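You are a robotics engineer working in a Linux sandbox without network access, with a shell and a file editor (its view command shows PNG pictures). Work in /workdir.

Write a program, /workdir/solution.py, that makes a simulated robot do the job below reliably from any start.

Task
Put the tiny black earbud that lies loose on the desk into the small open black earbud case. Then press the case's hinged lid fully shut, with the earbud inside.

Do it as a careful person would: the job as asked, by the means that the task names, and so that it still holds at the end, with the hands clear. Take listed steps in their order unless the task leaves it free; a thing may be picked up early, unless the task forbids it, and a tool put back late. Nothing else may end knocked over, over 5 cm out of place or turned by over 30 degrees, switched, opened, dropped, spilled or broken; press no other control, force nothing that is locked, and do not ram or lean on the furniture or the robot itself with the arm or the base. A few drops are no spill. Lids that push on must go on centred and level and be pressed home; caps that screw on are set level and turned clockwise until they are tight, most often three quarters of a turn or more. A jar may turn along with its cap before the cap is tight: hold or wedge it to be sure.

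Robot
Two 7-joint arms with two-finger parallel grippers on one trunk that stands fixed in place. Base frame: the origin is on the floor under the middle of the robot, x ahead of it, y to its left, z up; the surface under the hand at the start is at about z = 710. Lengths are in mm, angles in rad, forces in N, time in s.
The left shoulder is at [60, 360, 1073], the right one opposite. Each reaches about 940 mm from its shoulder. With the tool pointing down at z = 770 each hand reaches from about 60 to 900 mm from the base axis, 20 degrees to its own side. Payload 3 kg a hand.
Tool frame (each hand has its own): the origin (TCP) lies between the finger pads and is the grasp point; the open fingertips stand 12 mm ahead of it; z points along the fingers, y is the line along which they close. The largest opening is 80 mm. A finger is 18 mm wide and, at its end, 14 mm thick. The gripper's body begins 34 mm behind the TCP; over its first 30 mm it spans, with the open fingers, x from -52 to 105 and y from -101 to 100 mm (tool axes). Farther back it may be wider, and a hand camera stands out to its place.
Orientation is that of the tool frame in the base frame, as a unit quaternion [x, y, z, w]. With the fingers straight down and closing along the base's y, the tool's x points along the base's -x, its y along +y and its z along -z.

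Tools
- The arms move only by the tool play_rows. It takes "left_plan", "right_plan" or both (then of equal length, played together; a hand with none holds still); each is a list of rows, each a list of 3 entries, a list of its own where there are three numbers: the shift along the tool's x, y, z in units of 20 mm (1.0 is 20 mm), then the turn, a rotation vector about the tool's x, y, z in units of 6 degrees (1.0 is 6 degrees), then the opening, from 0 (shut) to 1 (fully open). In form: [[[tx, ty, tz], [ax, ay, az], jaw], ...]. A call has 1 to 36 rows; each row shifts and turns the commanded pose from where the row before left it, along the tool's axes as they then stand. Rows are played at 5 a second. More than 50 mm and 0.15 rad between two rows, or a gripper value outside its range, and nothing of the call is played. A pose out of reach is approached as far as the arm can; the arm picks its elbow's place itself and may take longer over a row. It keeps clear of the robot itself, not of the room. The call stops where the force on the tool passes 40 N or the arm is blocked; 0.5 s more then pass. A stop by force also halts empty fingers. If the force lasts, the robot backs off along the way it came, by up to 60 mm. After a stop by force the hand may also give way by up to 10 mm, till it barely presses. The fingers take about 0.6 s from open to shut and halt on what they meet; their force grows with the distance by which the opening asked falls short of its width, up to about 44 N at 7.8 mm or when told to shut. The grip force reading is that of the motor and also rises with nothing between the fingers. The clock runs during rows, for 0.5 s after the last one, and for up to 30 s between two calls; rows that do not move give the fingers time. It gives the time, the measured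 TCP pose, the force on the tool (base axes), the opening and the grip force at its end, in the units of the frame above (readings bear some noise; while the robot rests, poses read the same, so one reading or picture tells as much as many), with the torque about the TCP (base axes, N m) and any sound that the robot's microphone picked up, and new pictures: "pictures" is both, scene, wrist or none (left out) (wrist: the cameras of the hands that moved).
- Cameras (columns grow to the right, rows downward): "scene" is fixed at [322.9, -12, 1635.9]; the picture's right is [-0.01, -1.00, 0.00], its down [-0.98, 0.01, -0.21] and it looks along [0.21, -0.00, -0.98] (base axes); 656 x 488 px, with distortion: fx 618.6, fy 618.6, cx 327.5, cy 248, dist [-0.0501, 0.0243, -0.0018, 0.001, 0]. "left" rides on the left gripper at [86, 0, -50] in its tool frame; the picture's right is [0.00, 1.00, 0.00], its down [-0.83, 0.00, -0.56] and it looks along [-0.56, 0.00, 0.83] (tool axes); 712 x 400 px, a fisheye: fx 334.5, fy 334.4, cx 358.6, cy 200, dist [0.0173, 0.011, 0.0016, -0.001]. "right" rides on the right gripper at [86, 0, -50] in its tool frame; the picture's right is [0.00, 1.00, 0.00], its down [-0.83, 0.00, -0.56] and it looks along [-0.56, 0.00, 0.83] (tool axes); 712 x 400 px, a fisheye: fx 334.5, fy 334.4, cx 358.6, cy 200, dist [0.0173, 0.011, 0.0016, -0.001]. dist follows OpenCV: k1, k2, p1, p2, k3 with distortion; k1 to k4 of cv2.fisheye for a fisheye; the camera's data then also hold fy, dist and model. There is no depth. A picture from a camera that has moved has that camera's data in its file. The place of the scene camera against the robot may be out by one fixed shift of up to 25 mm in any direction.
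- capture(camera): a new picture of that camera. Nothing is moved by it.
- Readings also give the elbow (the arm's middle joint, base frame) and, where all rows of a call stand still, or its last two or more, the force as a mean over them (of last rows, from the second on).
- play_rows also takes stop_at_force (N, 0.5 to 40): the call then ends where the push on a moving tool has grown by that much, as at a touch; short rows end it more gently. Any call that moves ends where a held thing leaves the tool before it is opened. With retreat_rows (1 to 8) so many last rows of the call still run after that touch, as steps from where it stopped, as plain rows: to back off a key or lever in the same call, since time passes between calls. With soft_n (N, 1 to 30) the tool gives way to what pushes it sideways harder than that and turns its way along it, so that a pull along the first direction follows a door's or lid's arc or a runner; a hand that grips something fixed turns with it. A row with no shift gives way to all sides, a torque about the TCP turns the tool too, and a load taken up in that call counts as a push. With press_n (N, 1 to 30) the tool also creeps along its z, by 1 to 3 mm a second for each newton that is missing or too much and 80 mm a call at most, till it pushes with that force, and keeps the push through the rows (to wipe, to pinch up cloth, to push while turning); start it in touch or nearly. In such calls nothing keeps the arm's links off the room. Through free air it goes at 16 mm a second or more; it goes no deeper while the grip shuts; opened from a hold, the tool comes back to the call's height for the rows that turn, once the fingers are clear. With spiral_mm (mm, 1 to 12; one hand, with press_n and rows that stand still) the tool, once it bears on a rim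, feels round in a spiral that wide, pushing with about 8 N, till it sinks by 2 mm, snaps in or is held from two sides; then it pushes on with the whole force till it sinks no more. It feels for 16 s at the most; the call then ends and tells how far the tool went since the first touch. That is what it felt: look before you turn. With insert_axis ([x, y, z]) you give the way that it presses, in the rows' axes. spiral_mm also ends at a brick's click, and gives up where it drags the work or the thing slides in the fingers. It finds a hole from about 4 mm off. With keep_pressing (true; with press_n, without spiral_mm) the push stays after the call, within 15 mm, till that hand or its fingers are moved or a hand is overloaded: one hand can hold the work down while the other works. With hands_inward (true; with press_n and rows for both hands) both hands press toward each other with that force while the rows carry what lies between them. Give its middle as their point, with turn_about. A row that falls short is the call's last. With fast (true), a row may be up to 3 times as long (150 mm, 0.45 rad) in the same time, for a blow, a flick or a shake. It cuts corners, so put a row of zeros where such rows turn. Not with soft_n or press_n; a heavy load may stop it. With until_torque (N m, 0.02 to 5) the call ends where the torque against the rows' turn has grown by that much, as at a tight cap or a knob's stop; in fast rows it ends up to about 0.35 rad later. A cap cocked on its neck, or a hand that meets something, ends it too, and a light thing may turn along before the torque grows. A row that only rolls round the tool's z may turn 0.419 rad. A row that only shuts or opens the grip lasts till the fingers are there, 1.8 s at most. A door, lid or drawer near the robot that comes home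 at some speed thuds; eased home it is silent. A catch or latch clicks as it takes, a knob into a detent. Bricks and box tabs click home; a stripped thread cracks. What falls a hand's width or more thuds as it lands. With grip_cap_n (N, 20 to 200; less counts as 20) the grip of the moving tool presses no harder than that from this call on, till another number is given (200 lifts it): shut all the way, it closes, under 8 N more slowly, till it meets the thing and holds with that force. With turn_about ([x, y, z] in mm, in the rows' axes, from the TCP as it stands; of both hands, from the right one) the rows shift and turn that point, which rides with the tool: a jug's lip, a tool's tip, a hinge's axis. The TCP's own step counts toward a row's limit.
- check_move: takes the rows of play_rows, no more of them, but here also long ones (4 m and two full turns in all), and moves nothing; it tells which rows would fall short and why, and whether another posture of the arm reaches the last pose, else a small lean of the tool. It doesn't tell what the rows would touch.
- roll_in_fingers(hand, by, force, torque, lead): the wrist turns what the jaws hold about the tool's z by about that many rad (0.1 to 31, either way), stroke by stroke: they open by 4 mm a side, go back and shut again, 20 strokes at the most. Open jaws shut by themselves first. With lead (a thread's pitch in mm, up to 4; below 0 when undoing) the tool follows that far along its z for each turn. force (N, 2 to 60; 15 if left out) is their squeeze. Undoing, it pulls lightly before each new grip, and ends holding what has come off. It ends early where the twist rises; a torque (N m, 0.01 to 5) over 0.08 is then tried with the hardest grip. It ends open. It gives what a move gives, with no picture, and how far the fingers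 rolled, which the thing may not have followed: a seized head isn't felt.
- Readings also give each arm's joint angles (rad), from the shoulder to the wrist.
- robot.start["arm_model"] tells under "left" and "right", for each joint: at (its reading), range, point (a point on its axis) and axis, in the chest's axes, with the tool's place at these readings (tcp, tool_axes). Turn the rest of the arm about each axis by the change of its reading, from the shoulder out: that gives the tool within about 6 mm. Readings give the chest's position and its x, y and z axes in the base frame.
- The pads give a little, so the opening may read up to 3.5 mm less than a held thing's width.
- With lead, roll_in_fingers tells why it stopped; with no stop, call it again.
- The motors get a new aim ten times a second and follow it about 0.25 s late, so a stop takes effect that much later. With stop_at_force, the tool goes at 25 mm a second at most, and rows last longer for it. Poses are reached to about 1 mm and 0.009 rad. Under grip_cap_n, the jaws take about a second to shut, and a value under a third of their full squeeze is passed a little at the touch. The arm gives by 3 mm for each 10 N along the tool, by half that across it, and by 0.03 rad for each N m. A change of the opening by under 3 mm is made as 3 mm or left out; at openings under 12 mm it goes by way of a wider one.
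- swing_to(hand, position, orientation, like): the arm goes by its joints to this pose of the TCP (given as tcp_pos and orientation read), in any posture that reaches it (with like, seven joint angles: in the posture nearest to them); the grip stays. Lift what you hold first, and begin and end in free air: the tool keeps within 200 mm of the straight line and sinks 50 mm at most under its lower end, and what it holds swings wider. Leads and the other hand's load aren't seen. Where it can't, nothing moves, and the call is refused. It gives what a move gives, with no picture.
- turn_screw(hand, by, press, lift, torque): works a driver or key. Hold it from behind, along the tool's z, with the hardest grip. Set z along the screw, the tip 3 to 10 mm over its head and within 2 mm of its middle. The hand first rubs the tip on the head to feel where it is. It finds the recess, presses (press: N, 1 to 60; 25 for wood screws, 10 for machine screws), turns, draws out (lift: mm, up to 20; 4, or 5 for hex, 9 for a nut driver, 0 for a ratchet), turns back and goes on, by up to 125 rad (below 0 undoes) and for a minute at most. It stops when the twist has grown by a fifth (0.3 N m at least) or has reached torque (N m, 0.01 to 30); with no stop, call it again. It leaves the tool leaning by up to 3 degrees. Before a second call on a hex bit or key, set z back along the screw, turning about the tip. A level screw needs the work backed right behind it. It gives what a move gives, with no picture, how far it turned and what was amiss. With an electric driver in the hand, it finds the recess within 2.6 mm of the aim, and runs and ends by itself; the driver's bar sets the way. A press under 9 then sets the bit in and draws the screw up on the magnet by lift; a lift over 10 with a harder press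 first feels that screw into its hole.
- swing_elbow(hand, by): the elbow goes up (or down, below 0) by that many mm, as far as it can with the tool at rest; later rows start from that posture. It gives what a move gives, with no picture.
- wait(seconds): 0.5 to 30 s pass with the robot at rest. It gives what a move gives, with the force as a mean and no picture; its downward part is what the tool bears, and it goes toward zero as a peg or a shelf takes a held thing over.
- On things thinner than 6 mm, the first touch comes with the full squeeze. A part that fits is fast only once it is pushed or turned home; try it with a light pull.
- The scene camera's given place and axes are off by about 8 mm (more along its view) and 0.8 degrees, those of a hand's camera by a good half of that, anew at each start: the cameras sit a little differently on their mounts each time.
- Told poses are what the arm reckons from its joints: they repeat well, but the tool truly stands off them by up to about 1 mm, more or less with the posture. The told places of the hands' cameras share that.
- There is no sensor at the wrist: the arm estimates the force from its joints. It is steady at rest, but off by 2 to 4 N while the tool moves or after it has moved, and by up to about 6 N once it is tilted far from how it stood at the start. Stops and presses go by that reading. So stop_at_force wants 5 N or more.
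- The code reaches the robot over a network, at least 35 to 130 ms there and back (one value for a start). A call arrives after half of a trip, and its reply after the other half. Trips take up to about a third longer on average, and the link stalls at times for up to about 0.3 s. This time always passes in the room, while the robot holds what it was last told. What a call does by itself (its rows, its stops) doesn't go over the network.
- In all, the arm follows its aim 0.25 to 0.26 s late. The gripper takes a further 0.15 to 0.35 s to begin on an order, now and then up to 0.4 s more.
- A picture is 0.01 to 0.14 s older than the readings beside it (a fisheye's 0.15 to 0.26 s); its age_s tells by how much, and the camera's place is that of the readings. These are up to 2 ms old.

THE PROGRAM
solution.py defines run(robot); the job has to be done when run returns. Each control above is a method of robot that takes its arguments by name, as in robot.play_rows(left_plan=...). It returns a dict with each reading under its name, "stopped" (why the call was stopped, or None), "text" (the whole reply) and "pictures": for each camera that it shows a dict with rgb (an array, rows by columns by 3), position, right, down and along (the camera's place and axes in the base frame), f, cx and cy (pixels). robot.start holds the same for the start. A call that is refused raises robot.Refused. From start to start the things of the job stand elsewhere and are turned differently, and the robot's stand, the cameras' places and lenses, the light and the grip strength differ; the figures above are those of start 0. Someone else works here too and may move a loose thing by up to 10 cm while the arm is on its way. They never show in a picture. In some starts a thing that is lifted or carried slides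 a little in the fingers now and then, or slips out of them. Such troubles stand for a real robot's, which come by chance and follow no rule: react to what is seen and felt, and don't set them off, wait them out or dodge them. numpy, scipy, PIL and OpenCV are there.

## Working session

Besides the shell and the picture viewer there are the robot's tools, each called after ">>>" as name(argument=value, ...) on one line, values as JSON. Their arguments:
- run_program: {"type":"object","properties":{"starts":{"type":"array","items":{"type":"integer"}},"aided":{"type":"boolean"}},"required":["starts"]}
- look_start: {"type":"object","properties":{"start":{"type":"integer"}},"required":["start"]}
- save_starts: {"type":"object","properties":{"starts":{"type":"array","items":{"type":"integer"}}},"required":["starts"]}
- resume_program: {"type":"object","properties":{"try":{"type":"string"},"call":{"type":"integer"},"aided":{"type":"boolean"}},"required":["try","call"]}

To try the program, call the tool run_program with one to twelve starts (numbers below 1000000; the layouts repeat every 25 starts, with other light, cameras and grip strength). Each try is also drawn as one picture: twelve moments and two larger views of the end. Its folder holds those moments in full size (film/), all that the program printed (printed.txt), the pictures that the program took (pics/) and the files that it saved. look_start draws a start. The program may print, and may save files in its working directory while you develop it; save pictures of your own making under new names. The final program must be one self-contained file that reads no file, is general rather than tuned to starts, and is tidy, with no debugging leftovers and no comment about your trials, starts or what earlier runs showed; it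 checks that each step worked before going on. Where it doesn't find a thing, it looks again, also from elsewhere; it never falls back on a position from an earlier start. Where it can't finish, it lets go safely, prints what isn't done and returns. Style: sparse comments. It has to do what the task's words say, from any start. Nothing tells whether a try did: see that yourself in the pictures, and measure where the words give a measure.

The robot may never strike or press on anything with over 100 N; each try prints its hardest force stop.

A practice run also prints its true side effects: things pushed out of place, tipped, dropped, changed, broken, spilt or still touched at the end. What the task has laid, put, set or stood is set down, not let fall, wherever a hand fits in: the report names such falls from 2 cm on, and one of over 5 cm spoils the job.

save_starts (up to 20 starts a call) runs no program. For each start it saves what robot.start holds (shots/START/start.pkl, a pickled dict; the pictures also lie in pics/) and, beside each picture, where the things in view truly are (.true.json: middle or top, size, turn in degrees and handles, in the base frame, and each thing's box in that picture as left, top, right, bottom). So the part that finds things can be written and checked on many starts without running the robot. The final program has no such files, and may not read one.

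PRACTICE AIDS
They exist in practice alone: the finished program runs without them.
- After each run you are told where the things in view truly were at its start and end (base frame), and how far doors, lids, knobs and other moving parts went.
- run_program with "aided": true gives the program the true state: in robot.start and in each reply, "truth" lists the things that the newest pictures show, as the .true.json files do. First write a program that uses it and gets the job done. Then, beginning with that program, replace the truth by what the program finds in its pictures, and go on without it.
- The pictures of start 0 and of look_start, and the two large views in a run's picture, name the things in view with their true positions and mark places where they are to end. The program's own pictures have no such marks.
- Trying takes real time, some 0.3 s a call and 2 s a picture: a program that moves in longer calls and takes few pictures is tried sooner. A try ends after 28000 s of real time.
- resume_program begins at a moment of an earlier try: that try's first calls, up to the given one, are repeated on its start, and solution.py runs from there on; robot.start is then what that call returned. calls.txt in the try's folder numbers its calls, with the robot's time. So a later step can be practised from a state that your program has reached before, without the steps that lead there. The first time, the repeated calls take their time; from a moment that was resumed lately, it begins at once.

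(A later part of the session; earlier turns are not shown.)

```bash
cd /workdir; cat src/d_plan.py
```

```text
# ---------------------------------------------------------------- strokes: a few poses that do one thing, with a cost

def corners(strokes):
    return np.swapaxes(strokes, 0, 1)


def steps(strokes, step=7):
    """The poses along the strokes, last first."""
    return np.concatenate([between(corners(strokes), step)[::-1], strokes[None, :, 0]])


def keeps(poses, *rules):
    """Which strokes, given as their poses step by step, obey every rule (gap, shape, margin)."""
    clear = np.ones(poses.shape[1], bool)
    for step in poses:
        for gap, shape, margin in rules:
            clear[clear] = least(gap, shape, step[clear]) > margin
    return clear


def open_case_gap(points):
    return case_gap(points, np.array([0, 0, 0, 0, LID_OPEN]))


def dipping(goal, rise, slant=1):
    """Strokes that come down to the goal, along the fingers or (slant 0) upright."""
    down = tool_axes(goal)[..., 2]
    down[:, :2] *= np.reshape(slant, (-1, 1))
    return np.stack([shifted(goal, down * (rise / down[:, 2])[:, None]), goal], 1)


def tip_over(spot, height, yaw, pitch, side):
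    """Poses with a fingertip's lowest part at that spot; side 0 is both fingers, shut."""
    poses = np.c_[np.zeros((len(yaw), 2)), height + tip_drop(pitch), yaw, pitch, 80 * np.abs(side)]
    tip = np.c_[-8.75 * np.sign(pitch), 47 * side, np.full(len(yaw), 12)]
    poses[:, :2] = spot - np.einsum("nij,nj->ni", tool_axes(poses), tip)[:, :2]
    return poses


def pick_strokes(bud):
    """Grips from all sides. Off centre, one finger sweeps the earbud to the other."""
    grips = np.array([(46, 0), (64, 16), (64, -16), (80, 22), (80, -22), (80, 27), (80, -27)])
    hovers = np.array([(0, 30, 0), (25, 25, 4), (-25, 25, 4), (40, 12, 9), (-40, 12, 9)])
    yaw, pitch, grip, hover = combine(range(0, 360, 6), PITCHES, range(len(grips)), range(len(hovers))).T
    (opening, aside), (back, up, penalty) = grips[grip.astype(int)].T, hovers[hover.astype(int)].T
    goal = np.c_[bud[:2] + heading(yaw - 90) * aside[:, None], bud[2] + 1.5 + tip_drop(pitch), yaw, pitch, opening]
    cost = penalty + (pitch / 12) ** 2 + (aside / 7) ** 2 + (wrap(yaw - bud[3], 90) / 7) ** 2
    cost += np.abs(wrap(yaw - bud[3], 180)) / 45
    return np.stack([shifted(goal, np.c_[heading(yaw) * back[:, None], up]), goal], 1), cost


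@functools.cache
def insert_strokes(grip_pitch, width):
    """In the case's frame, each as deep as it can go: only jaws that close along its length fit in.

    An earbud that is let go at a tilt, or clips the rim, tumbles and may end upright in the lid's way.
    """
    cargo, found, costs = held_bud(grip_pitch), [], []
    left = combine(range(0, 360, 10), PITCHES, (0, -10, 10))
    left = left[np.abs(left[:, 1] - grip_pitch) <= np.where(left[:, 0] % 180 == 90, 24, 0)]
    for fall, across in combine((1, 3, 5, 8, 11, 14, 17.5, 21, 26, 31), (0, -2, 2)):
        yaw, pitch, along = left.T
        goal = np.c_[np.zeros((len(left), 3)), yaw, pitch, np.full(len(left), width)]
        points = placed(cargo, goal)
        goal[:, :2] = np.c_[along, 0 * along + across] - points[..., :2].mean(1)
        goal[:, 2] = CASE_FLOOR + fall + np.maximum(tip_drop(pitch) - 1.5, -points[..., 2].min(1))
        strokes = dipping(goal, max(CASE_RIM + 11 - CASE_FLOOR - fall, 6))
        fit = keeps(steps(strokes), (open_case_gap, FINGERS, 2), (open_case_gap, cargo, 0.8), (open_case_gap, PALM, 4))
        fit[fit] = keeps(steps(opened(strokes[fit], width + RELEASE)), (open_case_gap, FINGERS, 0.7))
        cost = (pitch / 12) ** 2 + np.abs(along) / 3 + across ** 2 + np.abs(pitch - grip_pitch) * (0.2 + fall / 4)
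        found.append(strokes[fit])
        costs.append(cost[fit] + 1.3 * fall + 25 * (fall > 20))
        left = left[~fit]
    return np.concatenate(found), np.concatenate(costs)


def lid_spot(length, depth, angle):
    """Where a point of the lid lies, that far from the hinge and from the lid's rim."""
    return HINGE + turn("x", -angle) @ [0, -length, depth]


@functools.cache
def shut_strokes(angle):
    """In the case's frame: a fingertip rides on the lid as it turns.

    The hinge is too stiff for a level push, which would only slide the case. So an upright lid is
    drawn over by its top edge while the finger bears on it; after that it can be pressed down.
    """
    yaw, pitch, side, along = combine(range(0, 360, 10), PITCHES, (0, 1, -1), (0, -10, 10)).T
    ahead, aside = np.abs(heading(yaw)).T
    sole = np.where(side, 7, 14) * ahead + 8.75 * aside * (pitch == 0)  # half the tip's lowest part, across the case
    if angle > UPRIGHT:
        spots = [lid_spot(LID_LENGTH, 6, stage) + [0, 0, 1] for stage in (angle, (angle + LEANING) / 2, LEANING)]
        back = -sole  # a load on the edge's far side would hold the lid open
    else:
        spots = [lid_spot(27, LID, stage) for stage in (angle, angle / 2, 0)]
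        back = sole
    spots = [spots[0] + [0, 0, 16], *spots, spots[-1] * [1, 1, 0] + [0, 0, spots[0][2] + 8]]
    strokes = np.stack([tip_over(np.c_[along, across + back], height, yaw, pitch, side) for _, across, height in spots], 1)
    fit = keeps(corners(strokes), (open_case_gap, PALM, 4))
    cost = (pitch / 12) ** 2 + (14 - sole) / 2 + 4 * np.abs(side) + np.abs(along) / 3
    return strokes[fit], cost[fit]


def riding(pose, case, end):
    """From above the lid: the poses that keep the fingertip on it, without slipping, till it stands at end."""
    poses, count = [], int((case[4] - end) / 5) + 2
    forward = np.r_[heading(case[3] - 90), 0] * np.radians(case[4] - end) / (count - 1)
    for angle in np.linspace(case[4], end, count):
        for _ in range(8):
            gaps = lid_gap(points := placed(TIP_SKIN, pose), [*case[:4], angle])
            pose = raised(pose, -gaps.min())
        poses.append(pose)
        pose = shifted(pose, forward * (points[gaps.argmin(), 2] - case[2] - CASE_RIM))
    return np.array(poses)


@functools.cache
def hook_strokes(along):
    """In the case's frame: one finger dips into it, that far from its middle."""
    found, costs = [], []
    left = combine(range(0, 360, 10), PITCHES, (1, -1), (0, 1))
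    for depth, inward, across in combine((9, 6), (0, 4), (0, -4, 4)):
        yaw, pitch, side, slant = left.T
        goal = tip_over(np.array([along - np.sign(along) * inward, across]), CASE_RIM - depth, yaw, pitch, side)
        strokes = dipping(goal, depth + 7, slant)
        fit = keeps(steps(strokes), (open_case_gap, FINGERS, 2.2))
        fit[fit] = keeps(corners(strokes[fit]), (open_case_gap, PALM, 6))
        found.append(strokes[fit])
        costs.append(((pitch / 12) ** 2 + inward / 2 + abs(across) / 2 + 9 - depth)[fit])
        left = left[~fit]
    return np.concatenate(found), np.concatenate(costs)


@functools.cache
def clasp_strokes():
    """In the case's frame: grips on the shut case, across it or end to end."""
    side, skew, pitch, along, slant = combine(range(0, 360, 90), (0, -12, 12, -24, 24), PITCHES,
                                              (0, -9, 9, -16, 16), (1, 0, 2)).T
    endwise = side % 180 > 0
    goal = np.c_[along, 0 * along, 3 + tip_drop(pitch), side + skew, pitch, np.where(endwise, 80, 58)]
    strokes = dipping(goal, CASE_RIM + LID + 4, slant)
    fit = np.where(endwise, along == 0, np.abs(skew) < 20) & ((pitch != 0) | (slant == 1))
    fit[fit] = keeps(steps(strokes[fit]), (functools.partial(case_gap, case=np.zeros(5)), HAND, 4))
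    cost = (pitch / 14) ** 2 + np.abs(along) / 3 + 8 * endwise + np.abs(skew) / 2 + np.abs(slant - 1)
    return strokes[fit], cost[fit]


def stray(places, home):
    """How far out of place a thing is; 1 is the most that it may be."""
    return np.maximum(np.linalg.norm(places[..., :2] - home[:2], axis=-1) / 50, np.abs(wrap(places[..., 3] - home[3])) / 30)


def trailed(case, along, pulls, count=12):
    """The places that the case passes while a finger inside draws it along; it swings in behind the finger."""
    places, step = [np.tile(case, (len(pulls), 1))], pulls * (1 - 6 / np.linalg.norm(pulls, axis=1, keepdims=True)) / count
    for _ in range(count):
        place = places[-1].copy()
        lever = along[:, None] * heading(place[:, 3])
        place[:, 3] += np.degrees(lever[:, 0] * step[:, 1] - lever[:, 1] * step[:, 0]) / (along ** 2 + 44 ** 2)
        place[:, :2] += lever + step - along[:, None] * heading(place[:, 3])
        places.append(place)
    return np.array(places)


# ---------------------------------------------------------------- planning

def cheapest(graph):
    """The nodes on the cheapest way from the first to the last, or None."""
    before = sparse.csgraph.dijkstra(graph, indices=0, return_predecessors=True)[1]
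    chain = [len(before) - 1]
    while chain[-1] > 0:
        chain.append(before[chain[-1]])
    return np.array(chain[::-1]) if chain[-1] == 0 else None


def shunned(poses, faults):
    return 5.0 ** (span(poses[:, None], faults) < 55).sum(1)


class Planner:
    """Chooses strokes and routes for one arm among the furniture, the case and the earbud."""

    MARGINS = np.array([ROOMY, 11.0])

    def __init__(self, arm, room, case, bud, grip=None, daring=False, wary=False):
        self.arm, self.room, self.case, self.bud, self.grip = arm, room, case, bud, grip
        self.daring, self.low = daring, grip is not None and not wary
        self.shape = HAND if grip is None else np.vstack([HAND, held_bud(grip[0])])

    def case_gap(self, points):
        return np.full(points.shape[:-1], 99.0) if self.case is None else case_gap(points, self.case)

    def bud_gap(self, points):
        return np.full(points.shape[:-1], 99.0) if self.bud is None else bud_gap(points, self.bud)

    def gaps(self, poses):
        """For each pose, its distance from the furniture and from all else."""
        points = placed(self.shape, poses)
        low = points[..., 2] < DESK + 75
        others = np.full(low.shape, 99.0)
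        others[low] = np.min([gap(points[low]) for gap in (self.room.ground_gap, self.case_gap, self.bud_gap)], 0)
        return np.stack([self.room.gap(points).min(-1), others.min(-1)], -1)

    def rank(self, strokes, cost, fits=None, tight=None, count=6):
        """The best few strokes that are safe and within reach, as (cost, stroke)."""
        tight = tight or (GRAZING if self.daring else TIGHT)
        strokes = self.arm.unwrapped(strokes)
        travel = span(self.arm.pose, strokes[:, 0])
        cost = cost + (0.01 if self.grip is None else 0.03) * travel + 2 * (travel > 12)
        order = np.argsort(cost)
        order = order[self.arm.within_reach(strokes[order]).all(1)]
        best = []
        for batch in np.array_split(order, len(order) // 400 + 1):
            if not len(batch) or len(best) >= count and best[-1][0] < cost[batch[0]]:
                break
            batch = batch[keeps(corners(strokes[batch]), (self.room.gap, PALM[::6], tight),
                                (self.room.gap, self.shape, tight), (self.room.ground_gap, PALM, 6))]
            if len(batch) and fits:
                batch = batch[fits(strokes[batch])]
            if len(batch):
                slack, room = self.arm.foresee(self.room, corners(strokes[batch]), jump=True).min(1)
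                room = np.minimum(room, least(self.room.gap, self.shape, steps(strokes[batch], 14)).min(0))
                total = cost[batch] + np.interp(room, [GRAZING, 10, ROOMY], [80, 24, 0]) + 30 * np.maximum(0.2 - slack, 0)
                good = (room > tight) & (slack > 0)
                best = sorted(best + list(zip(total[good], batch[good])))[:count]
        return [(total, strokes[number]) for total, number in best]

    def exposure(self, poses):
        """The harm if the earbud slipped here: it may bounce off the desk, and it is hard to see on the mat."""
        spot, height = poses[:, :3], poses[:, 2] - DESK
        return (self.grip is not None) * (6 * (self.room.from_edge(spot) < height / 2) + 2 * (self.room.level(spot) > DESK))

    def rates(self, poses, limits):
        """What a mm of travel costs. The earbud is best carried low over the bare desk; else the hand flies high."""
        gaps = np.concatenate([self.gaps(part) for part in np.array_split(poses, len(poses) // 200 + 1)])
        height = poses[:, 2] - DESK
        extra = np.maximum(height - 50, 0) / 5 if self.low else np.maximum(95 - height, 0) / 25
        extra += self.exposure(poses)
        extra += ((np.maximum(self.MARGINS - gaps, 0) / [3.5, 3]) ** 2).sum(-1)
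        return np.where((gaps < limits).any(-1), BARRED, 1 + extra)

    def tolls(self, a, b, limits, faults):
        """What straight legs cost."""
        poses = np.linspace(a, b, 12).reshape(-1, 6)
        return span(a, b) * (self.rates(poses, limits) * shunned(poses, faults)).reshape(12, -1).mean(0)

    def scatter(self, start, goal, count):
        """Random poses round the straight way, between the start and the goal."""
        share = RANDOM.uniform(-0.3, 1.3, (count, 1)).clip(0, 1)
        spread = RANDOM.choice([12, 25, 50, 100], (count, 1)) * [1, 1, 1, 0.3, 0.12, 0]
        spread[::2, 2] *= 0.15 if self.low else 1.3
        poses = start + share * (goal - start) + RANDOM.normal(size=(count, 6)) * spread
        return np.vstack([start, poses[self.arm.within_reach(poses) & (poses[:, 2] > DESK + 15)], goal])

    def route(self, stroke, count):
        """A cheap free path to the stroke's start over so many random poses, as (cost, path), or None."""
        start, goal, faults = self.arm.pose, stroke[0], np.zeros((0, 6))
        limits = np.minimum(self.gaps(np.array([start, goal])).min(0) - 1, [TIGHT + 2, 5])
        nodes = self.scatter(start, goal, count)
        rate = self.rates(nodes, limits)
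        nodes, rate = nodes[rate < BARRED], rate[rate < BARRED]
        length, near = spatial.KDTree(nodes * SPAN).query(nodes * SPAN, min(20, len(nodes)))
        graph = sparse.csr_array(((length * (1 + length / 60) * (rate[:, None] + rate[near]) / 2).ravel(),
                                  (np.repeat(range(len(nodes)), near.shape[1]), near.ravel())))
        graph = graph.maximum(graph.T)
        for _ in range(150):
            chain = cheapest(graph)
            if chain is None or len(faults) > min(count, 6):
                return None
            a, b = chain[:-1], chain[1:]
            barred = self.tolls(nodes[a], nodes[b], limits, faults[:0]) > BARRED / 12
            if barred.any():
                graph[a[barred], b[barred]] = np.inf
                continue
            i, j = np.triu_indices(len(chain), 1)
            i, j = np.array([i, j])[:, (j - i < 3) | (i % 2 + j % 2 == 0) | (j == len(chain) - 1)]
            shortcuts = 25 + self.tolls(nodes[chain[i]], nodes[chain[j]], limits, faults)
            path = nodes[chain[cheapest(sparse.csr_array((shortcuts, (i, j)), (len(chain),) * 2))]]
            poses, whole = between(path, 6), np.concatenate([path[1:], stroke[1:]])
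            rates, (slack, room) = self.rates(poses, limits - 1), self.arm.foresee(self.room, whole[:, None])[..., 0]
            at_work = room[len(between(path, 25)) - 1:].min()
            strained = (slack <= 0) | (room < min(room[0] - 1, np.clip(at_work - 1, GRAZING, TIGHT + 2)))
            bad = np.concatenate([poses[rates == BARRED], between([start, *whole], 25)[strained]])
            if not len(bad):
                return rates.mean() * span(path[:-1], path[1:]).sum(), path[1:]
            faults = np.vstack([faults, bad[len(bad) // 2]])
            graph.data *= shunned(nodes, faults[-1:])[graph.indices]
        return None

    def looks(self, target, yaw, distance, slant, opening):
        """Poses from which the hand's camera has a free view of the target in the middle of its picture."""
        swing, tilt, scale = combine(range(-120, 121, 15), range(-30, 16, 5), (0.85, 1, 1.15, 1.4)).T
        poses = opened(np.c_[np.zeros((len(swing), 3)), yaw + swing, 34 - slant + tilt, 0 * swing], opening)
        axes = tool_axes(poses)
        eyes = target - (scale * distance)[:, None] * (axes @ SIGHT)
        poses[:, :3] = eyes - axes @ CAMERA
        view = self.room.gap(np.linspace(eyes, target + [0, 0, 25], 20)).min(0)
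        cost = np.abs(swing) + np.abs(tilt) + 100 * np.abs(scale - 1) + 4 * np.maximum(30 - view, 0)
        high = keeps(poses[None], (self.room.ground_gap, HAND, 70))
        return self.rank(poses[high, None], (cost + 10 * self.exposure(poses))[high], tight=25)

    def picks(self):
        def fits(strokes):
            closing = [strokes[:, -1] * [1, 1, 1, 1, 1, share] for share in (0.7, 0.45, 0.2)]
            return keeps(np.concatenate([closing, steps(strokes, 12)]),
                         (self.room.ground_gap, FINGERS, 1.2), (self.case_gap, HAND, 4))

        strokes, cost = pick_strokes(self.bud)
        prospects = self.prospects()
        cost += np.interp(strokes[:, -1, 4], PITCHES, np.minimum(prospects - prospects.min(), REGRIP))
        spot = strokes[:, -1, :3]
        good = (self.room.level(spot) == self.bud[2]) & (self.room.from_edge(spot) > 8)
        return self.rank(strokes[good], cost[good], fits)

    def lays(self):
        """Strokes that set the held earbud down on the bare desk."""
        bay, (pitch, width) = self.room.bay(sky=35), self.grip
        crowding = np.maximum(70 - self.room.sky(bay), 0) + np.maximum(110 - np.linalg.norm(bay - self.case[:3], axis=1), 0)
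        spot, yaw = combine(range(len(bay)), range(0, 360, 30)).T.astype(int)
        goal = np.c_[bay[spot] + [0, 0, 2 + tip_drop(pitch)], yaw, np.tile([pitch, width], (len(yaw), 1))]
        strokes = dipping(goal, 25, 0)
        clear = keeps(corners(strokes), (self.case_gap, FINGERS, 25), (self.case_gap, PALM, 10))
        return self.rank(strokes[clear], crowding[spot[clear]] / 2)

    def inserts(self, grip=None, **options):
        strokes, cost = insert_strokes(*grip or self.grip)
        return self.rank(attach(strokes, self.case), cost, **options)

    def prospects(self):
        """What putting the earbud in will cost after a grip at each pitch."""
        return np.array([(self.inserts((pitch, 15), count=1) or [(BARRED,)])[0][0] for pitch in PITCHES])

    def shuts(self, **options):
        strokes, cost = shut_strokes(round(self.case[4] / 4) * 4)
        return self.rank(attach(strokes, self.case), cost, **options)

    def carries(self, goals, misses):
        """Strokes that lift the shut case a little and set it down at one of those places."""
        grips, cost = clasp_strokes()
        first = attach(grips, self.case)
        fit = self.arm.within_reach(first).all(1) & keeps(corners(first), (self.room.gap, HAND, GRAZING))
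        grips, cost, first = grips[fit], cost[fit], first[fit]
        lasts = [attach(grips, np.r_[goal[:3], self.case[3] + wrap(goal[3] - self.case[3])])[:, ::-1] for goal in goals]
        strokes = [np.concatenate([first, raised(first[:, 1:], 8), raised(last[:, :1], 8), last], 1) for last in lasts]
        return self.rank(np.concatenate(strokes), np.add.outer(misses, cost).ravel()) if strokes else []

    def returns(self, home):
        shifts = np.vstack([circle(radius, 0, count) for radius, count in ((0, 1), (14, 6), (26, 10), (35, 14))])
        spot, twist = combine(range(len(shifts)), (0, -10, 10, -19, 19)).T
        shifts = shifts[spot.astype(int)]
        goals = home[:4] + np.c_[shifts, twist]
        miss = (np.linalg.norm(shifts, axis=1) / 11) ** 2 + (twist / 7) ** 2
        good = self.passable(np.array([np.broadcast_to(home[:4], goals.shape), goals]))
        return self.carries(goals[good], miss[good])

    def regrips(self, home):
        """Strokes that carry the case into the open, turned as it was at home, where any grip can be had."""
        bay = self.room.bay()
        spot, twist = combine(range(0, len(bay), 3), (0, -30, 30, -60, 60)).T
        goals = np.c_[bay[spot.astype(int)], home[3] + twist]
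        return self.carries(goals, np.linalg.norm(goals[:, :2] - home[:2], axis=1) / 5 + np.abs(twist) / 2)

    def workable(self, tight):
        """Whether what is left to do can be done with the case where it stands."""
        if self.bud is not None:
            strokes, cost = map(np.concatenate, zip(*(insert_strokes(pitch, 15) for pitch in PITCHES[PITCHES > -30])))
            good = cost < (45 if tight > TIGHT else BARRED)
            if not self.rank(attach(strokes[good], self.case), cost[good], tight=tight, count=1):
                return False
        return bool(self.shuts(tight=tight, count=1))

    def pulls(self, worker, home, needed):
        """Strokes that draw the case to where the worker's hand can get at it, or at least toward there.

        Each comes as (cost, stroke, the case's place after it).
        """
        if self.daring and not needed:
            return []
        along, length, direction = combine((-16, 16), range(30, 211, 15), range(-114, 115, 12)).T
        pulls = heading(self.case[3] + direction) * (np.sign(along) * length)[:, None]
        tracks = trailed(self.case, along, pulls)
        ends, free = tracks[-1], self.passable(tracks)

        def hooks(useful, order, extra, count, good=lambda end: True):
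            found, tried = [], []
            for i in np.flatnonzero(useful)[np.argsort(order[useful])]:
                like = [j for j in tried if along[j] == along[i]]
                if len(like) < count and all(np.linalg.norm(pulls[i] - pulls[j]) > 24 for j in like) and good(ends[i]):
                    tried.append(i)
                    found += self.hooks(along[i], pulls[i], tracks[:, i], extra[i])
            return found

        extra = (length + np.maximum(120 - self.bud_gap(ends[:, :3]), 0)) / 8 + 15 * (stray(ends, home) > 0.72)
        found = hooks(free & (self.room.sky(ends) > 45), extra, extra, 5,
                      lambda end: Planner(worker, self.room, end, self.bud).workable(17))
        if not any(cost < 70 for cost, *_ in found):
            now, *left = spatial.KDTree(self.room.bay()).query(np.vstack([self.case, ends])[:, :3])[0]
            found += hooks(free & (left < now - 15) & (length < 100), left + length / 2, 50 + (left + length) / 8, 8)
        return sorted(found, key=lambda entry: entry[0])[:8]

    def passable(self, track):
        """Which of the case's tracks stay away from the desk's and the mat's edges and from other things."""
        turned = np.concatenate([heading(track[..., 3]), 0 * track[..., :1]], -1)
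        tips = track[..., :3] + np.multiply.outer([-16, 16], turned)
        room, clear = self.room, True
        for gap, margin in ((room.from_edge, 28), (room.from_mat_edge, 28), (self.bud_gap, 42), (room.gap, 35)):
            gaps = gap(tips).min(0)
            clear &= (gaps > np.minimum(margin, gaps[0] - 1)).all(0)
        return clear

    def hooks(self, along, pull, track, extra):
        def fits(strokes):
            clear = keeps(steps(strokes, 15), (self.room.ground_gap, FINGERS, 3), (self.bud_gap, HAND, 4))
            for share, place in zip(np.linspace(0, 1, len(track))[2::2], track[2::2]):
                poses = strokes[None, clear, 1] + share * np.r_[pull, 0, 0, 0, 0]
                lid = functools.partial(lid_gap, case=place)
                clear[clear] = keeps(poses, (lid, PALM, 5), (lid, FINGERS, 0))
            return clear

        strokes, cost = hook_strokes(along)
        strokes = attach(strokes, self.case)
        strokes = np.concatenate([strokes, shifted(strokes[:, ::-1], np.r_[pull, 0])], 1)
        cost = cost + extra + abs(track[-1, 3] - track[0, 3]) / 8
        return [(*entry, track[-1]) for entry in self.rank(strokes, cost, fits, count=2)]
```

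```bash
cd /workdir; cat src/a_geometry.py src/c_arm.py; cat dev/x_drop2.py dev/build.sh
```

```text
"""Put the loose earbud into its open case, then press the lid shut.

Lengths are in mm and angles in degrees. The place of a thing is [x, y, z, yaw], with the lid's
angle added for the case. A hand pose is [x, y, z, yaw, pitch, opening].
"""
import functools

import cv2
import numpy as np
from scipy import ndimage, optimize, sparse, spatial
from scipy.spatial.transform import Rotation

DESK = 710.0
MAT = 4.0

CASE_HALF = np.array([32.65, 17.65])
CASE_CORNER, CASE_WALL, CASE_FLOOR, CASE_RIM = 14.0, 2.4, 3.5, 20.0
HINGE = np.array([0.0, 17.2, CASE_RIM])
LID, LID_LENGTH, LID_OPEN = 12.3, 36.0, 100.0
UPRIGHT, LEANING = 58, 48  # a lid that stands steeper than the first is drawn over to the second
BUD_RADIUS, BUD_HEIGHT = 9.0, 12.0

PITCHES = np.arange(-48, 49, 6)
RELEASE = 5.0  # the jaws open by this much to let go inside the case
ROOMY, TIGHT, GRAZING = 22.0, 7.0, 3.0  # distances from the furniture: wanted, usual least, last resort

SPAN = np.array([1, 1, 1, 2.7, 3, 0.3])
REGRIP, BARRED = 35, 1e6  # costs, as the planner counts them
RANDOM = np.random.default_rng(0)


class Retry(Exception):
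    """A step did not work; look again and start it anew."""


class OutOfReach(Retry):
    """The working hand has no safe way to do a step."""


# ---------------------------------------------------------------- geometry

def unit(v):
    return v / np.linalg.norm(v, axis=-1, keepdims=True)


def wrap(angle, period=360):
    return (angle + period / 2) % period - period / 2


def combine(*choices):
    return np.stack(np.meshgrid(*choices, indexing="ij"), -1).reshape(-1, len(choices)).astype(float)


def heading(angle):
    return np.stack([np.cos(np.radians(angle)), np.sin(np.radians(angle))], -1)


def turn(axis, angle):
    c, s = heading(angle)
    return np.array([[c, -s, 0], [s, c, 0], [0, 0, 1]] if axis == "z" else [[1, 0, 0], [0, c, -s], [0, s, c]])


def to_world(points, place):
    return points @ turn("z", place[3]).T + place[:3]


def to_local(points, place):
    return (points - place[:3]) @ turn("z", place[3])


def attach(poses, place):
    """Poses given in a thing's frame, in the base frame."""
    return np.concatenate([to_world(poses[..., :3], place), poses[..., 3:] + [place[3], 0, 0]], -1)


def tool_axes(pose):
    yaw, pitch = np.radians(pose[..., 3]), np.radians(pose[..., 4])
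    c, s, level, lean = np.cos(yaw), np.sin(yaw), np.cos(pitch), np.sin(pitch)
    columns = ([-c * level, -s * level, lean], [-s, c, 0 * c], [-c * lean, -s * lean, -level])
    return np.stack([np.stack(column, -1) for column in columns], -1)


def shifted(poses, by):
    return poses + np.concatenate([by, np.zeros_like(by)], -1)


def raised(poses, by):
    return poses + [0, 0, by, 0, 0, 0]


def opened(poses, opening):
    return poses * [1, 1, 1, 1, 1, 0] + [0, 0, 0, 0, 0, opening]


def span(a, b):
    """About how far the hand's outer parts go between two poses."""
    return np.linalg.norm((b - a) * SPAN, axis=-1)


def between(path, step):
    """Evenly spaced poses along the path or paths, without the first."""
    legs = [np.linspace(a, b, int(span(a, b).max(initial=0) // step) + 2)[1:] for a, b in zip(path[:-1], path[1:])]
    return np.concatenate([np.asarray(path)[:0], *legs])


def box_points(low, high, step):
    points = combine(*(np.linspace(a, b, int((b - a) / step) + 2) for a, b in zip(low, high)))
    return points[((points == low) | (points == high)).any(1)]


def circle(radius, z, count):
    angle = np.linspace(0, 2 * np.pi, count, endpoint=False)
    return np.c_[radius * np.cos(angle), radius * np.sin(angle), np.full(count, z)]


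def box_gap(points, low, high, corner=0.0):
    """Signed distance from a box whose upright edges are rounded."""
    x, y, z = np.moveaxis(np.maximum(np.subtract(low, points), np.subtract(points, high)), -1, 0)
    return edge_gap(edge_gap(x + corner, y + corner) - corner, z)


def rod_gap(points, a, b, radius, far_radius=None):
    length = np.linalg.norm(np.subtract(b, a))
    offset = points - a
    along = offset @ np.subtract(b, a) / length
    across = np.sqrt(np.maximum((offset ** 2).sum(-1) - along ** 2, 0))
    across -= np.interp(along, [0, length], [radius, far_radius or radius])
    return edge_gap(across, np.maximum(-along, along - length))


def edge_gap(a, b):
    return np.hypot(np.maximum(a, 0), np.maximum(b, 0)) + np.minimum(np.maximum(a, b), 0)


def lid_gap(points, case):
    shut = (to_local(points, case) - HINGE) @ turn("x", -case[4]) + HINGE
    return box_gap(shut, [-CASE_HALF[0], HINGE[1] - LID_LENGTH, CASE_RIM], [*CASE_HALF, CASE_RIM + LID], CASE_CORNER)


def case_gap(points, case):
    gap = np.linalg.norm(points - case[:3], axis=-1) - 75
    near = gap < 30
    local, inner = to_local(points[near], case), CASE_HALF - CASE_WALL
    body = np.maximum(box_gap(local, [*-CASE_HALF, 0], [*CASE_HALF, CASE_RIM], CASE_CORNER),
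                      -box_gap(local, [*-inner, CASE_FLOOR], [*inner, 99], CASE_CORNER - CASE_WALL))
    gap[near] = np.minimum(body, lid_gap(points[near], case))
    return gap


def bud_gap(points, bud):
    return rod_gap(points, bud[:3], bud[:3] + [0, 0, BUD_HEIGHT], BUD_RADIUS)


# ---------------------------------------------------------------- the hand's shape, in the tool frame

def marked(points, side):
    """Points with a fourth entry: 1 or -1 on a finger, 0 where they don't move with the jaws."""
    return np.c_[points * [1, side or 1, 1], np.full(len(points), side)]


FINGER_TIP = box_points([-8.75, 0, -4.6], [8.75, 14.3, 12], 4.5)
FINGER_LINK = np.array([(x, 12 + out * 10 + y, -4.6 - back) for x, y, back, out in
                        ((x, y, back, min(back / 16.4, 1)) for x, y, back in
                         box_points([-10.5, -4, 3], [10.5, 4.5, 29], 7))])
FINGERS = np.vstack([marked(part, side) for side in (1, -1) for part in (FINGER_TIP, FINGER_LINK)])
TIP_SKIN = np.vstack([marked(box_points([-8.75, 0, -4.6], [8.75, 14.3, 12], 0.8), side) for side in (1, -1)])
WRIST_BULGE = np.array([(x * (1 + (y + 26) / 210), y, z) for x, y, z in box_points([-42, -91, -158], [42, -26, -110], 22)])
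PALM = marked(np.vstack([
    box_points([-22, -103, -118], [22, 102, -34], 17),
    box_points([-53, -17, -85], [-30, 17, -47], 18),
    box_points([72, -15, -85], [106, 15, -50], 18),
    WRIST_BULGE,
    np.linspace([25, 0, -103], [75, 0, -80], 5),
    circle(33, -95, 10),
    *(circle(46, z, 14) for z in range(-110, -300, -22))]), 0)
HAND = np.vstack([FINGERS, PALM])
LINK_RADIUS = 59.0
CAMERA, SIGHT = np.array([86, 0, -50]), np.array([-0.56, 0, 0.83])


def placed(shape, poses):
    axes = np.swapaxes(tool_axes(poses), -1, -2)
    spread = shape[:, 3:] * (poses[..., None, 5:] / 2 * axes[..., 1:2, :])
    return shape[:, :3] @ axes + spread + poses[..., None, :3]


def least(gap, shape, poses):
    """The smallest gap of any point of the shape, for each pose."""
    flat = poses.reshape(-1, 6)
    gaps = [gap(placed(shape, flat[i:i + 200])).min(1) for i in range(0, len(flat), 200)]
    return np.concatenate(gaps or [[]]).reshape(poses.shape[:-1])


def tip_drop(pitch):
    """How far the lowest corner of a finger lies under the TCP."""
    return 12 * np.cos(np.radians(pitch)) + 8.75 * np.abs(np.sin(np.radians(pitch)))


def held_bud(pitch):
    """The earbud's points in the tool frame after a grip at that pitch."""
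    points = np.vstack([circle(BUD_RADIUS - inset, z, 8) for z, inset in ((0, 2), (3, 0.5), (9, 0.5), (BUD_HEIGHT, 2))])
    return marked((points - [0, 0, 1.5 + tip_drop(pitch)]) @ tool_axes(np.array([0, 0, 0, 0, pitch])), 0)


# ---------------------------------------------------------------- the workstation

class Room:
    """The desk and what stands on it, laid out from the near left corner of its mat."""

    FRONT, LEFT, MAT_DEPTH = -4.5, 397.5, 338.5
    MIC = np.array([121.5, 216.5, 149.5])
    MIC_AXIS = np.array([-0.385, -0.894, -0.232])
    CELL, FIRST_CELL = 8.0, np.array([-400, -480, -10])

    def __init__(self, corner):
        self.corner = corner
        cells = np.moveaxis(np.indices((135, 150, 85)), 0, -1) * self.CELL + self.FIRST_CELL
        self.field = np.array([self.furniture(layer) for layer in cells], np.float32)

    def furniture(self, p):
        mic, axis = self.MIC, self.MIC_AXIS
        return np.min([
            rod_gap(p, mic + 77 * axis, mic - 65 * axis, 28),
            rod_gap(p, mic - 60 * axis, mic - 130 * axis, 20),
            rod_gap(p, [157, 310, 178], [258, 357, 174], 19),  # the microphone's boom
            rod_gap(p, [33, 325, 90], [248, 352, 115], 15),
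            rod_gap(p, [33, 325, 0], [33, 325, 110], 20),
            rod_gap(p, [248, 352, 90], [248, 352, 195], 20),
            box_gap(p, [-18, 285, -20], [65, 361, 20]),
            rod_gap(p, [318.5, 98.5, 0], [318.5, 98.5, 172], 30, 40),  # tumbler
            box_gap(p, [160, 385, -20], [255, 570, 192]),  # headset
            box_gap(p, [2, -600, -20], [228, -162, 28]),  # keyboard
            box_gap(p, [342, -900, -20], [800, 22, 165]),  # phone, monitors and their riser
            box_gap(p, [362, -900, -20], [800, 152, 100]),
            box_gap(p, [447, -900, 220], [800, 158, 700]),
            box_gap(p, [455, 220, -20], [800, 370, 280])], 0)  # lamp

    def gap(self, points):
        cells = np.moveaxis((to_local(points, self.corner) - self.FIRST_CELL) / self.CELL, -1, 0)
        return ndimage.map_coordinates(self.field, cells, order=1, mode="nearest", prefilter=False)

    def mat_gap(self, points):
        return box_gap(to_local(points, self.corner), [0, -900, -400], [self.MAT_DEPTH, 0, MAT], 8)

    def ground_gap(self, points):
        """Distance from the desk top, the mat and the robot's own shelf."""
        gap = points[..., 2] - DESK
        low = gap < 60
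        desk = edge_gap(gap[low], -3 - self.from_edge(points[low]))
        shelf = box_gap(points[low], [-500, -900, 0], [185, 900, 742])
        gap[low] = np.min([desk, self.mat_gap(points[low]), shelf], 0)
        return gap

    def sky(self, places):
        """How much room there is above the places."""
        return self.gap(places[:, None, :3] + np.outer([70, 110, 150, 190], [0, 0, 1])).min(1)

    def bay(self, sky=62):
        """Points of the bare desk with that much room above them."""
        points = to_world(combine(range(40, 180, 10), range(45, 200, 10), [0]), self.corner)
        return points[self.sky(points) > sky]

    def from_mat_edge(self, points):
        return np.abs(self.mat_gap(points * [1, 1, 0] + [0, 0, DESK - 200]))

    def level(self, points):
        return DESK + MAT * (self.mat_gap(points * [1, 1, 0] + [0, 0, DESK]) < 0)

    def from_edge(self, points):
        local = to_local(points, self.corner)
        return np.minimum(local[..., 0] - self.FRONT, self.LEFT - local[..., 1])


# ---------------------------------------------------------------- one arm

class Arm:
    def __init__(self, robot, side):
        self.robot, self.side = robot, side
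        model = robot.start["arm_model"][side]
        chest, origin = np.array(robot.start["chest axes"]), np.array(robot.start["chest position"])
        self.zero, self.limits = np.array(model["at"]), np.array(model["range"])
        self.pivots, self.axes = np.array(model["point"]) @ chest + origin, unit(np.array(model["axis"]) @ chest)
        self.tcp, self.tool = np.array(model["tcp"]) @ chest + origin, (np.array(model["tool_axes"]) @ chest).T
        self.home = np.array([390, 440 if side == "left" else -440, 1080, 0, 0, 80.0])
        self.mount = np.zeros(6)
        self.calibrated = self.squeezing = self.clicked = False
        self.reply = robot.start
        self.pose = np.zeros(6)
        self.resync()

    def receive(self, reply):
        self.reply = reply
        self.clicked |= any(line.startswith("heard") and "click" in line for line in reply["text"].splitlines())

    def read(self, name):
        return np.array(self.reply[f"{self.side}_{name}"], float)

    def measured(self):
        return self.read("tcp_pos"), Rotation.from_quat(self.read("orientation")).as_matrix()

    def resync(self):
        self.aim = position, axes = self.measured()
        yaw = np.degrees(np.arctan2(-axes[0, 1], axes[1, 1]))
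        pitch = np.degrees(np.arctan2(axes[2, 0], -axes[2, 2]))
        self.pose = np.r_[position, self.pose[3] + wrap(yaw - self.pose[3]), pitch, self.read("width")]

    def play(self, poses, hold=0, **options):
        """One row for each pose; a stop raises Retry."""
        poses = list(poses) + [poses[-1]] * hold
        for first in range(0, len(poses), 36):
            rows = []
            for pose in poses[first:first + 36]:
                (position, axes), self.aim, self.pose = self.aim, (pose[:3], tool_axes(pose)), pose
                twist = Rotation.from_matrix(axes.T @ self.aim[1]).as_rotvec(degrees=True)
                jaw = 0.0 if self.squeezing else float(np.clip(pose[5] / 80, 0, 1))
                rows.append([((pose[:3] - position) @ axes / 20).tolist(), (twist / 6).tolist(), jaw])
            try:
                self.receive(self.robot.play_rows(**{f"{self.side}_plan": rows}, **options))
            except self.robot.Refused as refusal:
                self.resync()
                raise Retry(f"a move was refused: {refusal}")
            if self.reply["stopped"] or "now the measured one" in self.reply["text"]:
                self.resync()
                raise Retry(f"the arm stopped: {self.reply['stopped']}")

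    def move(self, *path, step=8.0, **options):
        poses = []
        for goal in path:
            start = poses[-1] if poses else self.pose
            if span(start, goal) > 0.01 or not poses:
                poses += [*between(np.array([start, goal]), step), goal]
        self.play(poses, **options)

    def rest(self):
        self.receive(self.robot.wait(seconds=0.5))

    def squeeze(self):
        self.squeezing = True
        self.play([self.pose], hold=9, grip_cap_n=20)
        self.pose = opened(self.pose, self.read("width"))
        return self.pose[5]

    def release(self, opening):
        self.squeezing = False
        self.play([opened(self.pose, opening)], hold=4)

    def unwrapped(self, strokes):
        """The strokes with their yaw in the turn that suits the last joint."""
        way = np.sign(self.axes[6] @ self.tool[:, 2])
        middle = self.pose[3] + way * np.degrees(self.read("joint angles")[6] - self.limits[6].mean())
        strokes = strokes.copy()
        strokes[..., 3] += middle + wrap(strokes[:, :1, 3] - middle) - strokes[:, :1, 3]
        return strokes

    def within_reach(self, poses):
        """A quick test: whether the wrist can lie within an arm's length of the shoulder."""
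        along = tool_axes(poses)[..., 2]
        offset = poses[..., :3] - 207 * along - self.pivots[0]
        ahead = (offset * along).sum(-1)
        return np.hypot(np.linalg.norm(offset - ahead[..., None] * along, axis=-1) - 88, ahead) < 716

    def chain(self, joints):
        axes, shift = np.tile(np.eye(3), (len(joints), 1, 1)), np.zeros((len(joints), 3))
        pivots, hinges = [], []
        for pivot, axis, angle in zip(self.pivots, self.axes, (joints - self.zero).T):
            pivots.append(axes @ pivot + shift)
            hinges.append(axes @ axis)
            axes = axes @ Rotation.from_rotvec(np.outer(angle, axis)).as_matrix()
            shift = pivots[-1] - axes @ pivot
        return axes @ self.tcp + shift, axes @ self.tool, np.array(pivots), np.array(hinges)

    def foresee(self, room, path, jump=False):
        """The joint travel left (rad; below 0 out of reach) and the links' gap, step by step along paths.

        The arm is moved as its controller would. With jump, the way to a path's first pose doesn't count.
        """
        path = np.concatenate([np.broadcast_to(self.pose, path[:1].shape), path])
        joints = np.tile(self.read("joint angles"), (path.shape[1], 1))
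        low, high = self.limits.T.copy()
        low[3] = 0.6  # the arm is stretched out near this elbow angle
        slack, gaps = [], []
        lead = len(between(path[:2], 25)) - 1 if jump else 0
        for poses in between(path, 25):
            for sweep in range(5):
                tcp, axes, pivots, hinges = self.chain(joints)
                twist = Rotation.from_matrix(tool_axes(poses) @ np.swapaxes(axes, 1, 2)).as_rotvec()
                error = np.c_[(poses[:, :3] - tcp) / 1000, twist]
                jacobian = np.concatenate([np.cross(hinges, tcp - pivots) / 1000, hinges], -1).transpose(1, 2, 0)
                square = jacobian @ np.swapaxes(jacobian, 1, 2) + 1e-5 * np.eye(6)
                change = (np.swapaxes(jacobian, 1, 2) @ np.linalg.solve(square, error[..., None]))[..., 0]
                joints = joints + change / np.maximum(np.abs(change).max(1, keepdims=True) / 0.3, 1)
                if sweep and np.mean(np.abs(error).max(1) < 0.02) > 0.9:
                    break
            elbow, wrist, offset = pivots[3], pivots[4], hinges[5] * 78
            links = np.array([wrist, wrist + offset, wrist + offset + 0.25 * (elbow - wrist), (wrist + elbow) / 2, elbow])
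            gaps.append(room.gap(links).min(0) - LINK_RADIUS)
            slack.append(np.where(np.abs(error).max(1) > 0.02, -1, np.minimum(joints - low, high - joints).min(1) - 0.1))
        return np.array([slack[lead:], gaps[lead:]])


def run(robot):
    np.set_printoptions(suppress=True, precision=1)
    out = open('dbg.txt', 'w'); rng = np.random.default_rng(int(robot.start['left_tcp_pos'][0]))
    job = Job(robot); job.find_desk(); job.calibrate(); arm = job.arm
    def truth():
        for cam in ('right', 'scene'):
            for t in robot.capture(camera=cam)['truth']:
                if t['name'] == 'earbud': return np.array([*t['centre'], t['yaw']], float), t
    spot = np.array([600., -20]) + job.room.corner[:2] - [442.5, -92.5]
    job.pick(job.offers(Planner.picks)[:1])
    Y = 90 + arm.pose[3] - wrap(arm.pose[3])
    def over(b, yaw, z, o, p=0): return np.array([*b[:2], DESK + 1.5 + tip_drop(p) + z, yaw, p, o])
    p = job.grip[0]; arm.move(over(spot, arm.pose[3], 25, 14, p))
    for trial in range(72):
        fall = (18, 26, 31)[trial % 3]
        if trial:
            p = rng.choice([-24, -12, 0, 12, 24, 36])
            yaw = Y + wrap(b[3] - Y, 180)
            if abs(yaw - Y) > 40: yaw = Y + wrap(b[3] - Y, 90)
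            at = b[:2] + heading(yaw) * rng.normal()
            arm.move(over(at, yaw, 30, 46, p), over(at, yaw, 0, 46, p), step=12); arm.squeeze()
            if np.linalg.norm(b[:2] - spot) > 60 or arm.read('width') < 9: break
        w = arm.read('width')
        arm.move(raised(arm.pose, 15), over(spot, Y, fall, w, p), hold=1, step=12)
        arm.release(w + 5)
        arm.move(over(spot, Y, 40, 46), step=14)
        b, t = truth()
        print(trial, 'fall', fall, 'p', p, 'w', w, 'to', b - [*spot, 710, 0], t['tilt'], t['foot_top_z'], file=out, flush=True)
        for k in range(4):
            if t['tilt'] < 20 or t['tilt'] > 160: break
            way = heading(Y + 90 * (k % 2) + (180 if np.dot(heading(Y + 90 * (k % 2)), b[:2] - spot) > 0 else 0))
            h = 12.5 if b[2] > 718 else 10
            arm.move(over(b[:2] - 27 * way, Y, 30, 12), over(b[:2] - 27 * way, Y, h, 0), hold=2)
            arm.move(over(b[:2] + 3 * way, Y, h, 0), step=4)
            arm.move(over(b[:2], Y, 30, 46)); b, t = truth(); print('    brushed', way, b - [*spot, 710, 0], t['tilt'], file=out, flush=True)
#!/bin/bash
cd /workdir
case $1 in
 aided) cat src/a_geometry.py src/c_arm.py src/d_plan.py src/e_job.py dev/aided.py > solution.py;;
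 rec) cat src/a_geometry.py src/b_vision.py src/c_arm.py src/d_plan.py src/e_job.py dev/rec.py > solution.py;;
 inject) cat src/a_geometry.py src/b_vision.py src/c_arm.py src/d_plan.py src/e_job.py dev/rec.py dev/inject.py > solution.py;;
 final) cat src/a_geometry.py src/b_vision.py src/c_arm.py src/d_plan.py src/e_job.py > solution.py;;
esac
wc -l solution.py
```

>>> run_program(starts=[12], aided=true)

```text
start 12: the program crashed; ended at 304 s after 153 calls; force stops 1, the hardest at 40 N; side effects: earbud case was pushed out of place; microphone was changed; picture: runs/043_start12/film.png
truly, at the start (base frame, mm): earbud middle [407.0, -101.0, 716.0], turned -37.0 degrees; earbud case middle [514.0, -100.0, 720.0], turned -105.0 degrees; earbud case lid middle [540.0, -107.0, 747.0], turned to 100.0 degrees (shut 0.0, open 100.0); microphone forearm middle [606.0, 190.0, 884.0], turned to -0.0 degrees (shut -40.0, open 60.0); microphone mute button middle [521.0, 90.0, 893.0], slid to -0.0 (shut 0.0, open 2.0); microphone middle [514.0, 74.0, 860.0], turned to -0.0 degrees (shut -10.0, open 45.0); microphone arm middle [535.0, 196.0, 813.0], turned to 0.0 degrees (shut -50.0, open 15.0); left ctrl key middle [506.0, -346.0, 729.0], slid to -0.0 (shut 0.0, open 3.0); left shift key middle [525.0, -355.0, 730.0], slid to -0.0 (shut 0.0, open 3.0); caps key middle [544.0, -351.0, 731.0], slid to -0.0 (shut 0.0, open 3.0); sys key middle [506.0, -370.0, 729.0], slid to -0.0 (shut 0.0, open 3.0); tab key middle [563.0, -348.0, 732.0], slid to -0.0 (shut 0.0, open 3.0); a key middle [544.0, -377.0, 731.0], slid to -0.0 (shut 0.0, open 3.0); z key middle [525.0, -386.0, 730.0], slid to -0.0 (shut 0.0, open 3.0); tick key middle [582.0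, -344.0, 733.0], slid to -0.0 (shut 0.0, open 3.0); q key middle [563.0, -372.0, 732.0], slid to -0.0 (shut 0.0, open 3.0)
truly, at the end (base frame, mm): earbud middle [553.0, -59.0, 717.0], turned -180.0 degrees; earbud case middle [409.0, -115.0, 722.0], turned -67.0 degrees; earbud case lid middle [435.0, -103.0, 748.0], turned to 100.0 degrees (shut 0.0, open 100.0); steel tumbler middle [750.0, -54.0, 796.0], turned -62.0 degrees; microphone middle [522.0, 115.0, 842.0], turned to -10.0 degrees (shut -10.0, open 45.0); microphone mute button middle [525.0, 127.0, 878.0], slid to -0.0 (shut 0.0, open 2.0); brown phone middle [757.0, -209.0, 828.0], turned 1.0 degrees; tick key middle [582.0, -344.0, 733.0], slid to -0.0 (shut 0.0, open 3.0); esc key middle [601.0, -344.0, 734.0], slid to -0.0 (shut 0.0, open 3.0); tab key middle [563.0, -349.0, 732.0], slid to -0.0 (shut 0.0, open 3.0); microphone arm middle [529.0, 222.0, 813.0], turned to 13.8 degrees (shut -50.0, open 15.0); left ctrl key middle [506.0, -346.0, 729.0], slid to -0.0 (shut 0.0, open 3.0); caps key middle [544.0, -351.0, 731.0], slid to -0.0 (shut 0.0, open 3.0); left shift key middle [525.0, -356.0, 730.0], slid to -0.0 (shut 0.0, open 3.0); one key middle [582.0, -363.0, 733.0], slid to -0.0 (shut 0.0, open 3.0); function one key middle [601.0, -363.0, 734.0], slid to -0.0 (shut 0.0, open 3.0)
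truly, parts that move: earbud case lid turns from 0 (shut) to 100 (open) degrees: 100 at the start, 77.5 to 100 on the way, 100 at the end; microphone forearm turns from -40 (shut) to 60 (open) degrees: -0 at the start, -6.1 to -0 on the way, -6.1 at the end; microphone mute button slides from 0 (shut) to 2 (open) mm: -0 at the start, -0 to -0 on the way, -0 at the end; microphone turns from -10 (shut) to 45 (open) degrees: -0 at the start, -10 to -0 on the way, -10 at the end; microphone arm turns from -50 (shut) to 15 (open) degrees: 0 at the start, 0 to 13.8 on the way, 13.8 at the end; left ctrl key slides from 0 (shut) to 3 (open) mm: -0 at the start, -0 to -0 on the way, -0 at the end; left shift key slides from 0 (shut) to 3 (open) mm: -0 at the start, -0 to -0 on the way, -0 at the end; caps key slides from 0 (shut) to 3 (open) mm: -0 at the start, -0 to -0 on the way, -0 at the end
Traceback (most recent call last):
  File "solution.py", line 1523, in run
    arm.move(over(at, yaw, 30, 46, p), over(at, yaw, 0, 46, p), step=12); arm.squeeze()
                                                                          ~~~~~~~~~~~^^
  File "solution.py", line 652, in squeeze
    self.play([self.pose], hold=9, grip_cap_n=20)
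    ~~~~~~~~~^^^^^^^^^^^^^^^^^^^^^^^^^^^^^^^^^^^^
  File "solution.py", line 637, in play
    raise Retry(f"the arm stopped: {self.reply['stopped']}")
<run_path>.Retry: the arm stopped: stopped in row 1 (right hand): the force on the tool passed its limit at 40 N (the readings are from after the stop); the commanded pose is now the measured one
```

```bash
cd /workdir; cat /tmp/s0.txt; ls runs | tail -3
```

```text
0 ok room 20 j 0.34 rows 287 laden 37 z52 stray 0.00 t15 grip[p12 r27 o64 d-11] put[p12 r20 fall14 tilt0 ac0 y100] shut[p0 r23] shut[p-18 r25]
1 ok room 12 j 0.29 rows 443 laden 32 z48 stray 0.52 t89 draw[p48 r16 105mm] grip[p-12 r71 o46 d3] put[p-12 r26 fall14 tilt0 ac-0 y-80] shut[p-30 r23] shut[p-24 r23] put[p-30 r12]
2 ok room 16 j -0.47 rows 386 laden 39 z49 stray 0.52 t42 draw[p-30 r23 60mm] grip[p-30 r19 o80 d10] put[p-30 r21 fall18 tilt0 ac0 y90] shut[p0 r26] shut[p0 r26] put[p-24 r21]
3 ok room 18 j 0.28 rows 390 laden 30 z80 stray 0.00 t23 draw[p18 r23 60mm] grip[p-24 r62 o46 d0] put[p-24 r22 fall18 tilt0 ac-2 y-100] shut[p-30 r23] shut[p-24 r23] put[p-30 r20]
4 ok room 19 j 0.31 rows 328 laden 36 z83 stray 0.45 t21 draw[p24 r22 30mm] grip[p-18 r23 o46 d7] put[p-18 r19 fall14 tilt0 ac0 y-90] shut[p-18 r22] shut[p-30 r24]
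5 ok room 5 j 0.34 rows 421 laden 37 z59 stray 0.70 t20 draw[p42 r33 45mm] gripL[p-30 r5 o80 d-15] putL[p-30 r27 fall21 tilt0 ac-2 y-80] shutL[p-30 r23] shutL[p-30 r25]
6 ok room 22 j 0.29 rows 260 laden 22 z47 stray 0.00 t5 grip[p-12 r52 o46 d0] put[p-30 r31 fall1 tilt-18 ac0 y90] shut[p-30 r23] shut[p0 r22]
7 ok room 5 j 0.32 rows 345 laden 65 z53 stray 0.00 t27 grip[p6 r7 o80 d-26] put[p6 r38 fall1 tilt0 ac0 y-90] shut[p0 r27] shut[p0 r33]
8 ok room 10 j 0.36 rows 392 laden 30 z47 stray 0.70 t61 draw[p-30 r11 90mm] grip[p-12 r21 o80 d3] put[p-12 r21 fall14 tilt0 ac-0 y-80] shut[p-30 r22] shut[p-24 r24] put[p-24 r9]
9 ok room 11 j 0.35 rows 284 laden 28 z47 stray 0.00 t9 grip[p-18 r11 o64 d10] put[p-18 r21 fall18 tilt0 ac0 y-100] shut[p24 r26] shut[p24 r20]
10 ok room 21 j 0.18 rows 263 laden 24 z47 stray 0.00 t6 grip[p-18 r64 o46 d8] put[p-18 r26 fall1 tilt0 ac-0 y90] shut[p-42 r23] shut[p-18 r23]
11 ok room 12 j 0.22 rows 479 laden 68 z57 stray 0.70 t83 draw[p-42 r18 135mm] grip[p36 r25 o46 d3] put[p36 r24 fall11 tilt0 ac-2 y-80] shut[p0 r26] shut[p0 r23] put[p-24 r12]
12 ok room 21 j 0.35 rows 259 laden 35 z49 stray 0.00 t8 grip[p0 r73 o46 d1] put[p0 r21 fall11 tilt0 ac0 y80] shut[p0 r24] shut[p0 r22]
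13 ok room 20 j 0.33 rows 287 laden 33 z47 stray 0.00 t7 grip[p-18 r24 o46 d5] put[p-18 r28 fall1 tilt0 ac0 y90] shut[p-36 r23] shut[p-12 r25]
14 ok room 16 j 0.10 rows 405 laden 33 z47 stray 0.52 t37 draw[p6 r20 60mm] grip[p-12 r51 o46 d31] put[p-18 r16 fall1 tilt-6 ac0 y90] shut[p0 r21] shut[p0 r25] put[p6 r24]
15 ok room 16 j 0.10 rows 289 laden 39 z85 stray 0.00 t14 grip[p24 r16 o80 d-14] put[p24 r22 fall18 tilt0 ac-0 y90] shut[p-12 r23] shut[p0 r29]
042_start301
042_start305
043_start12
```

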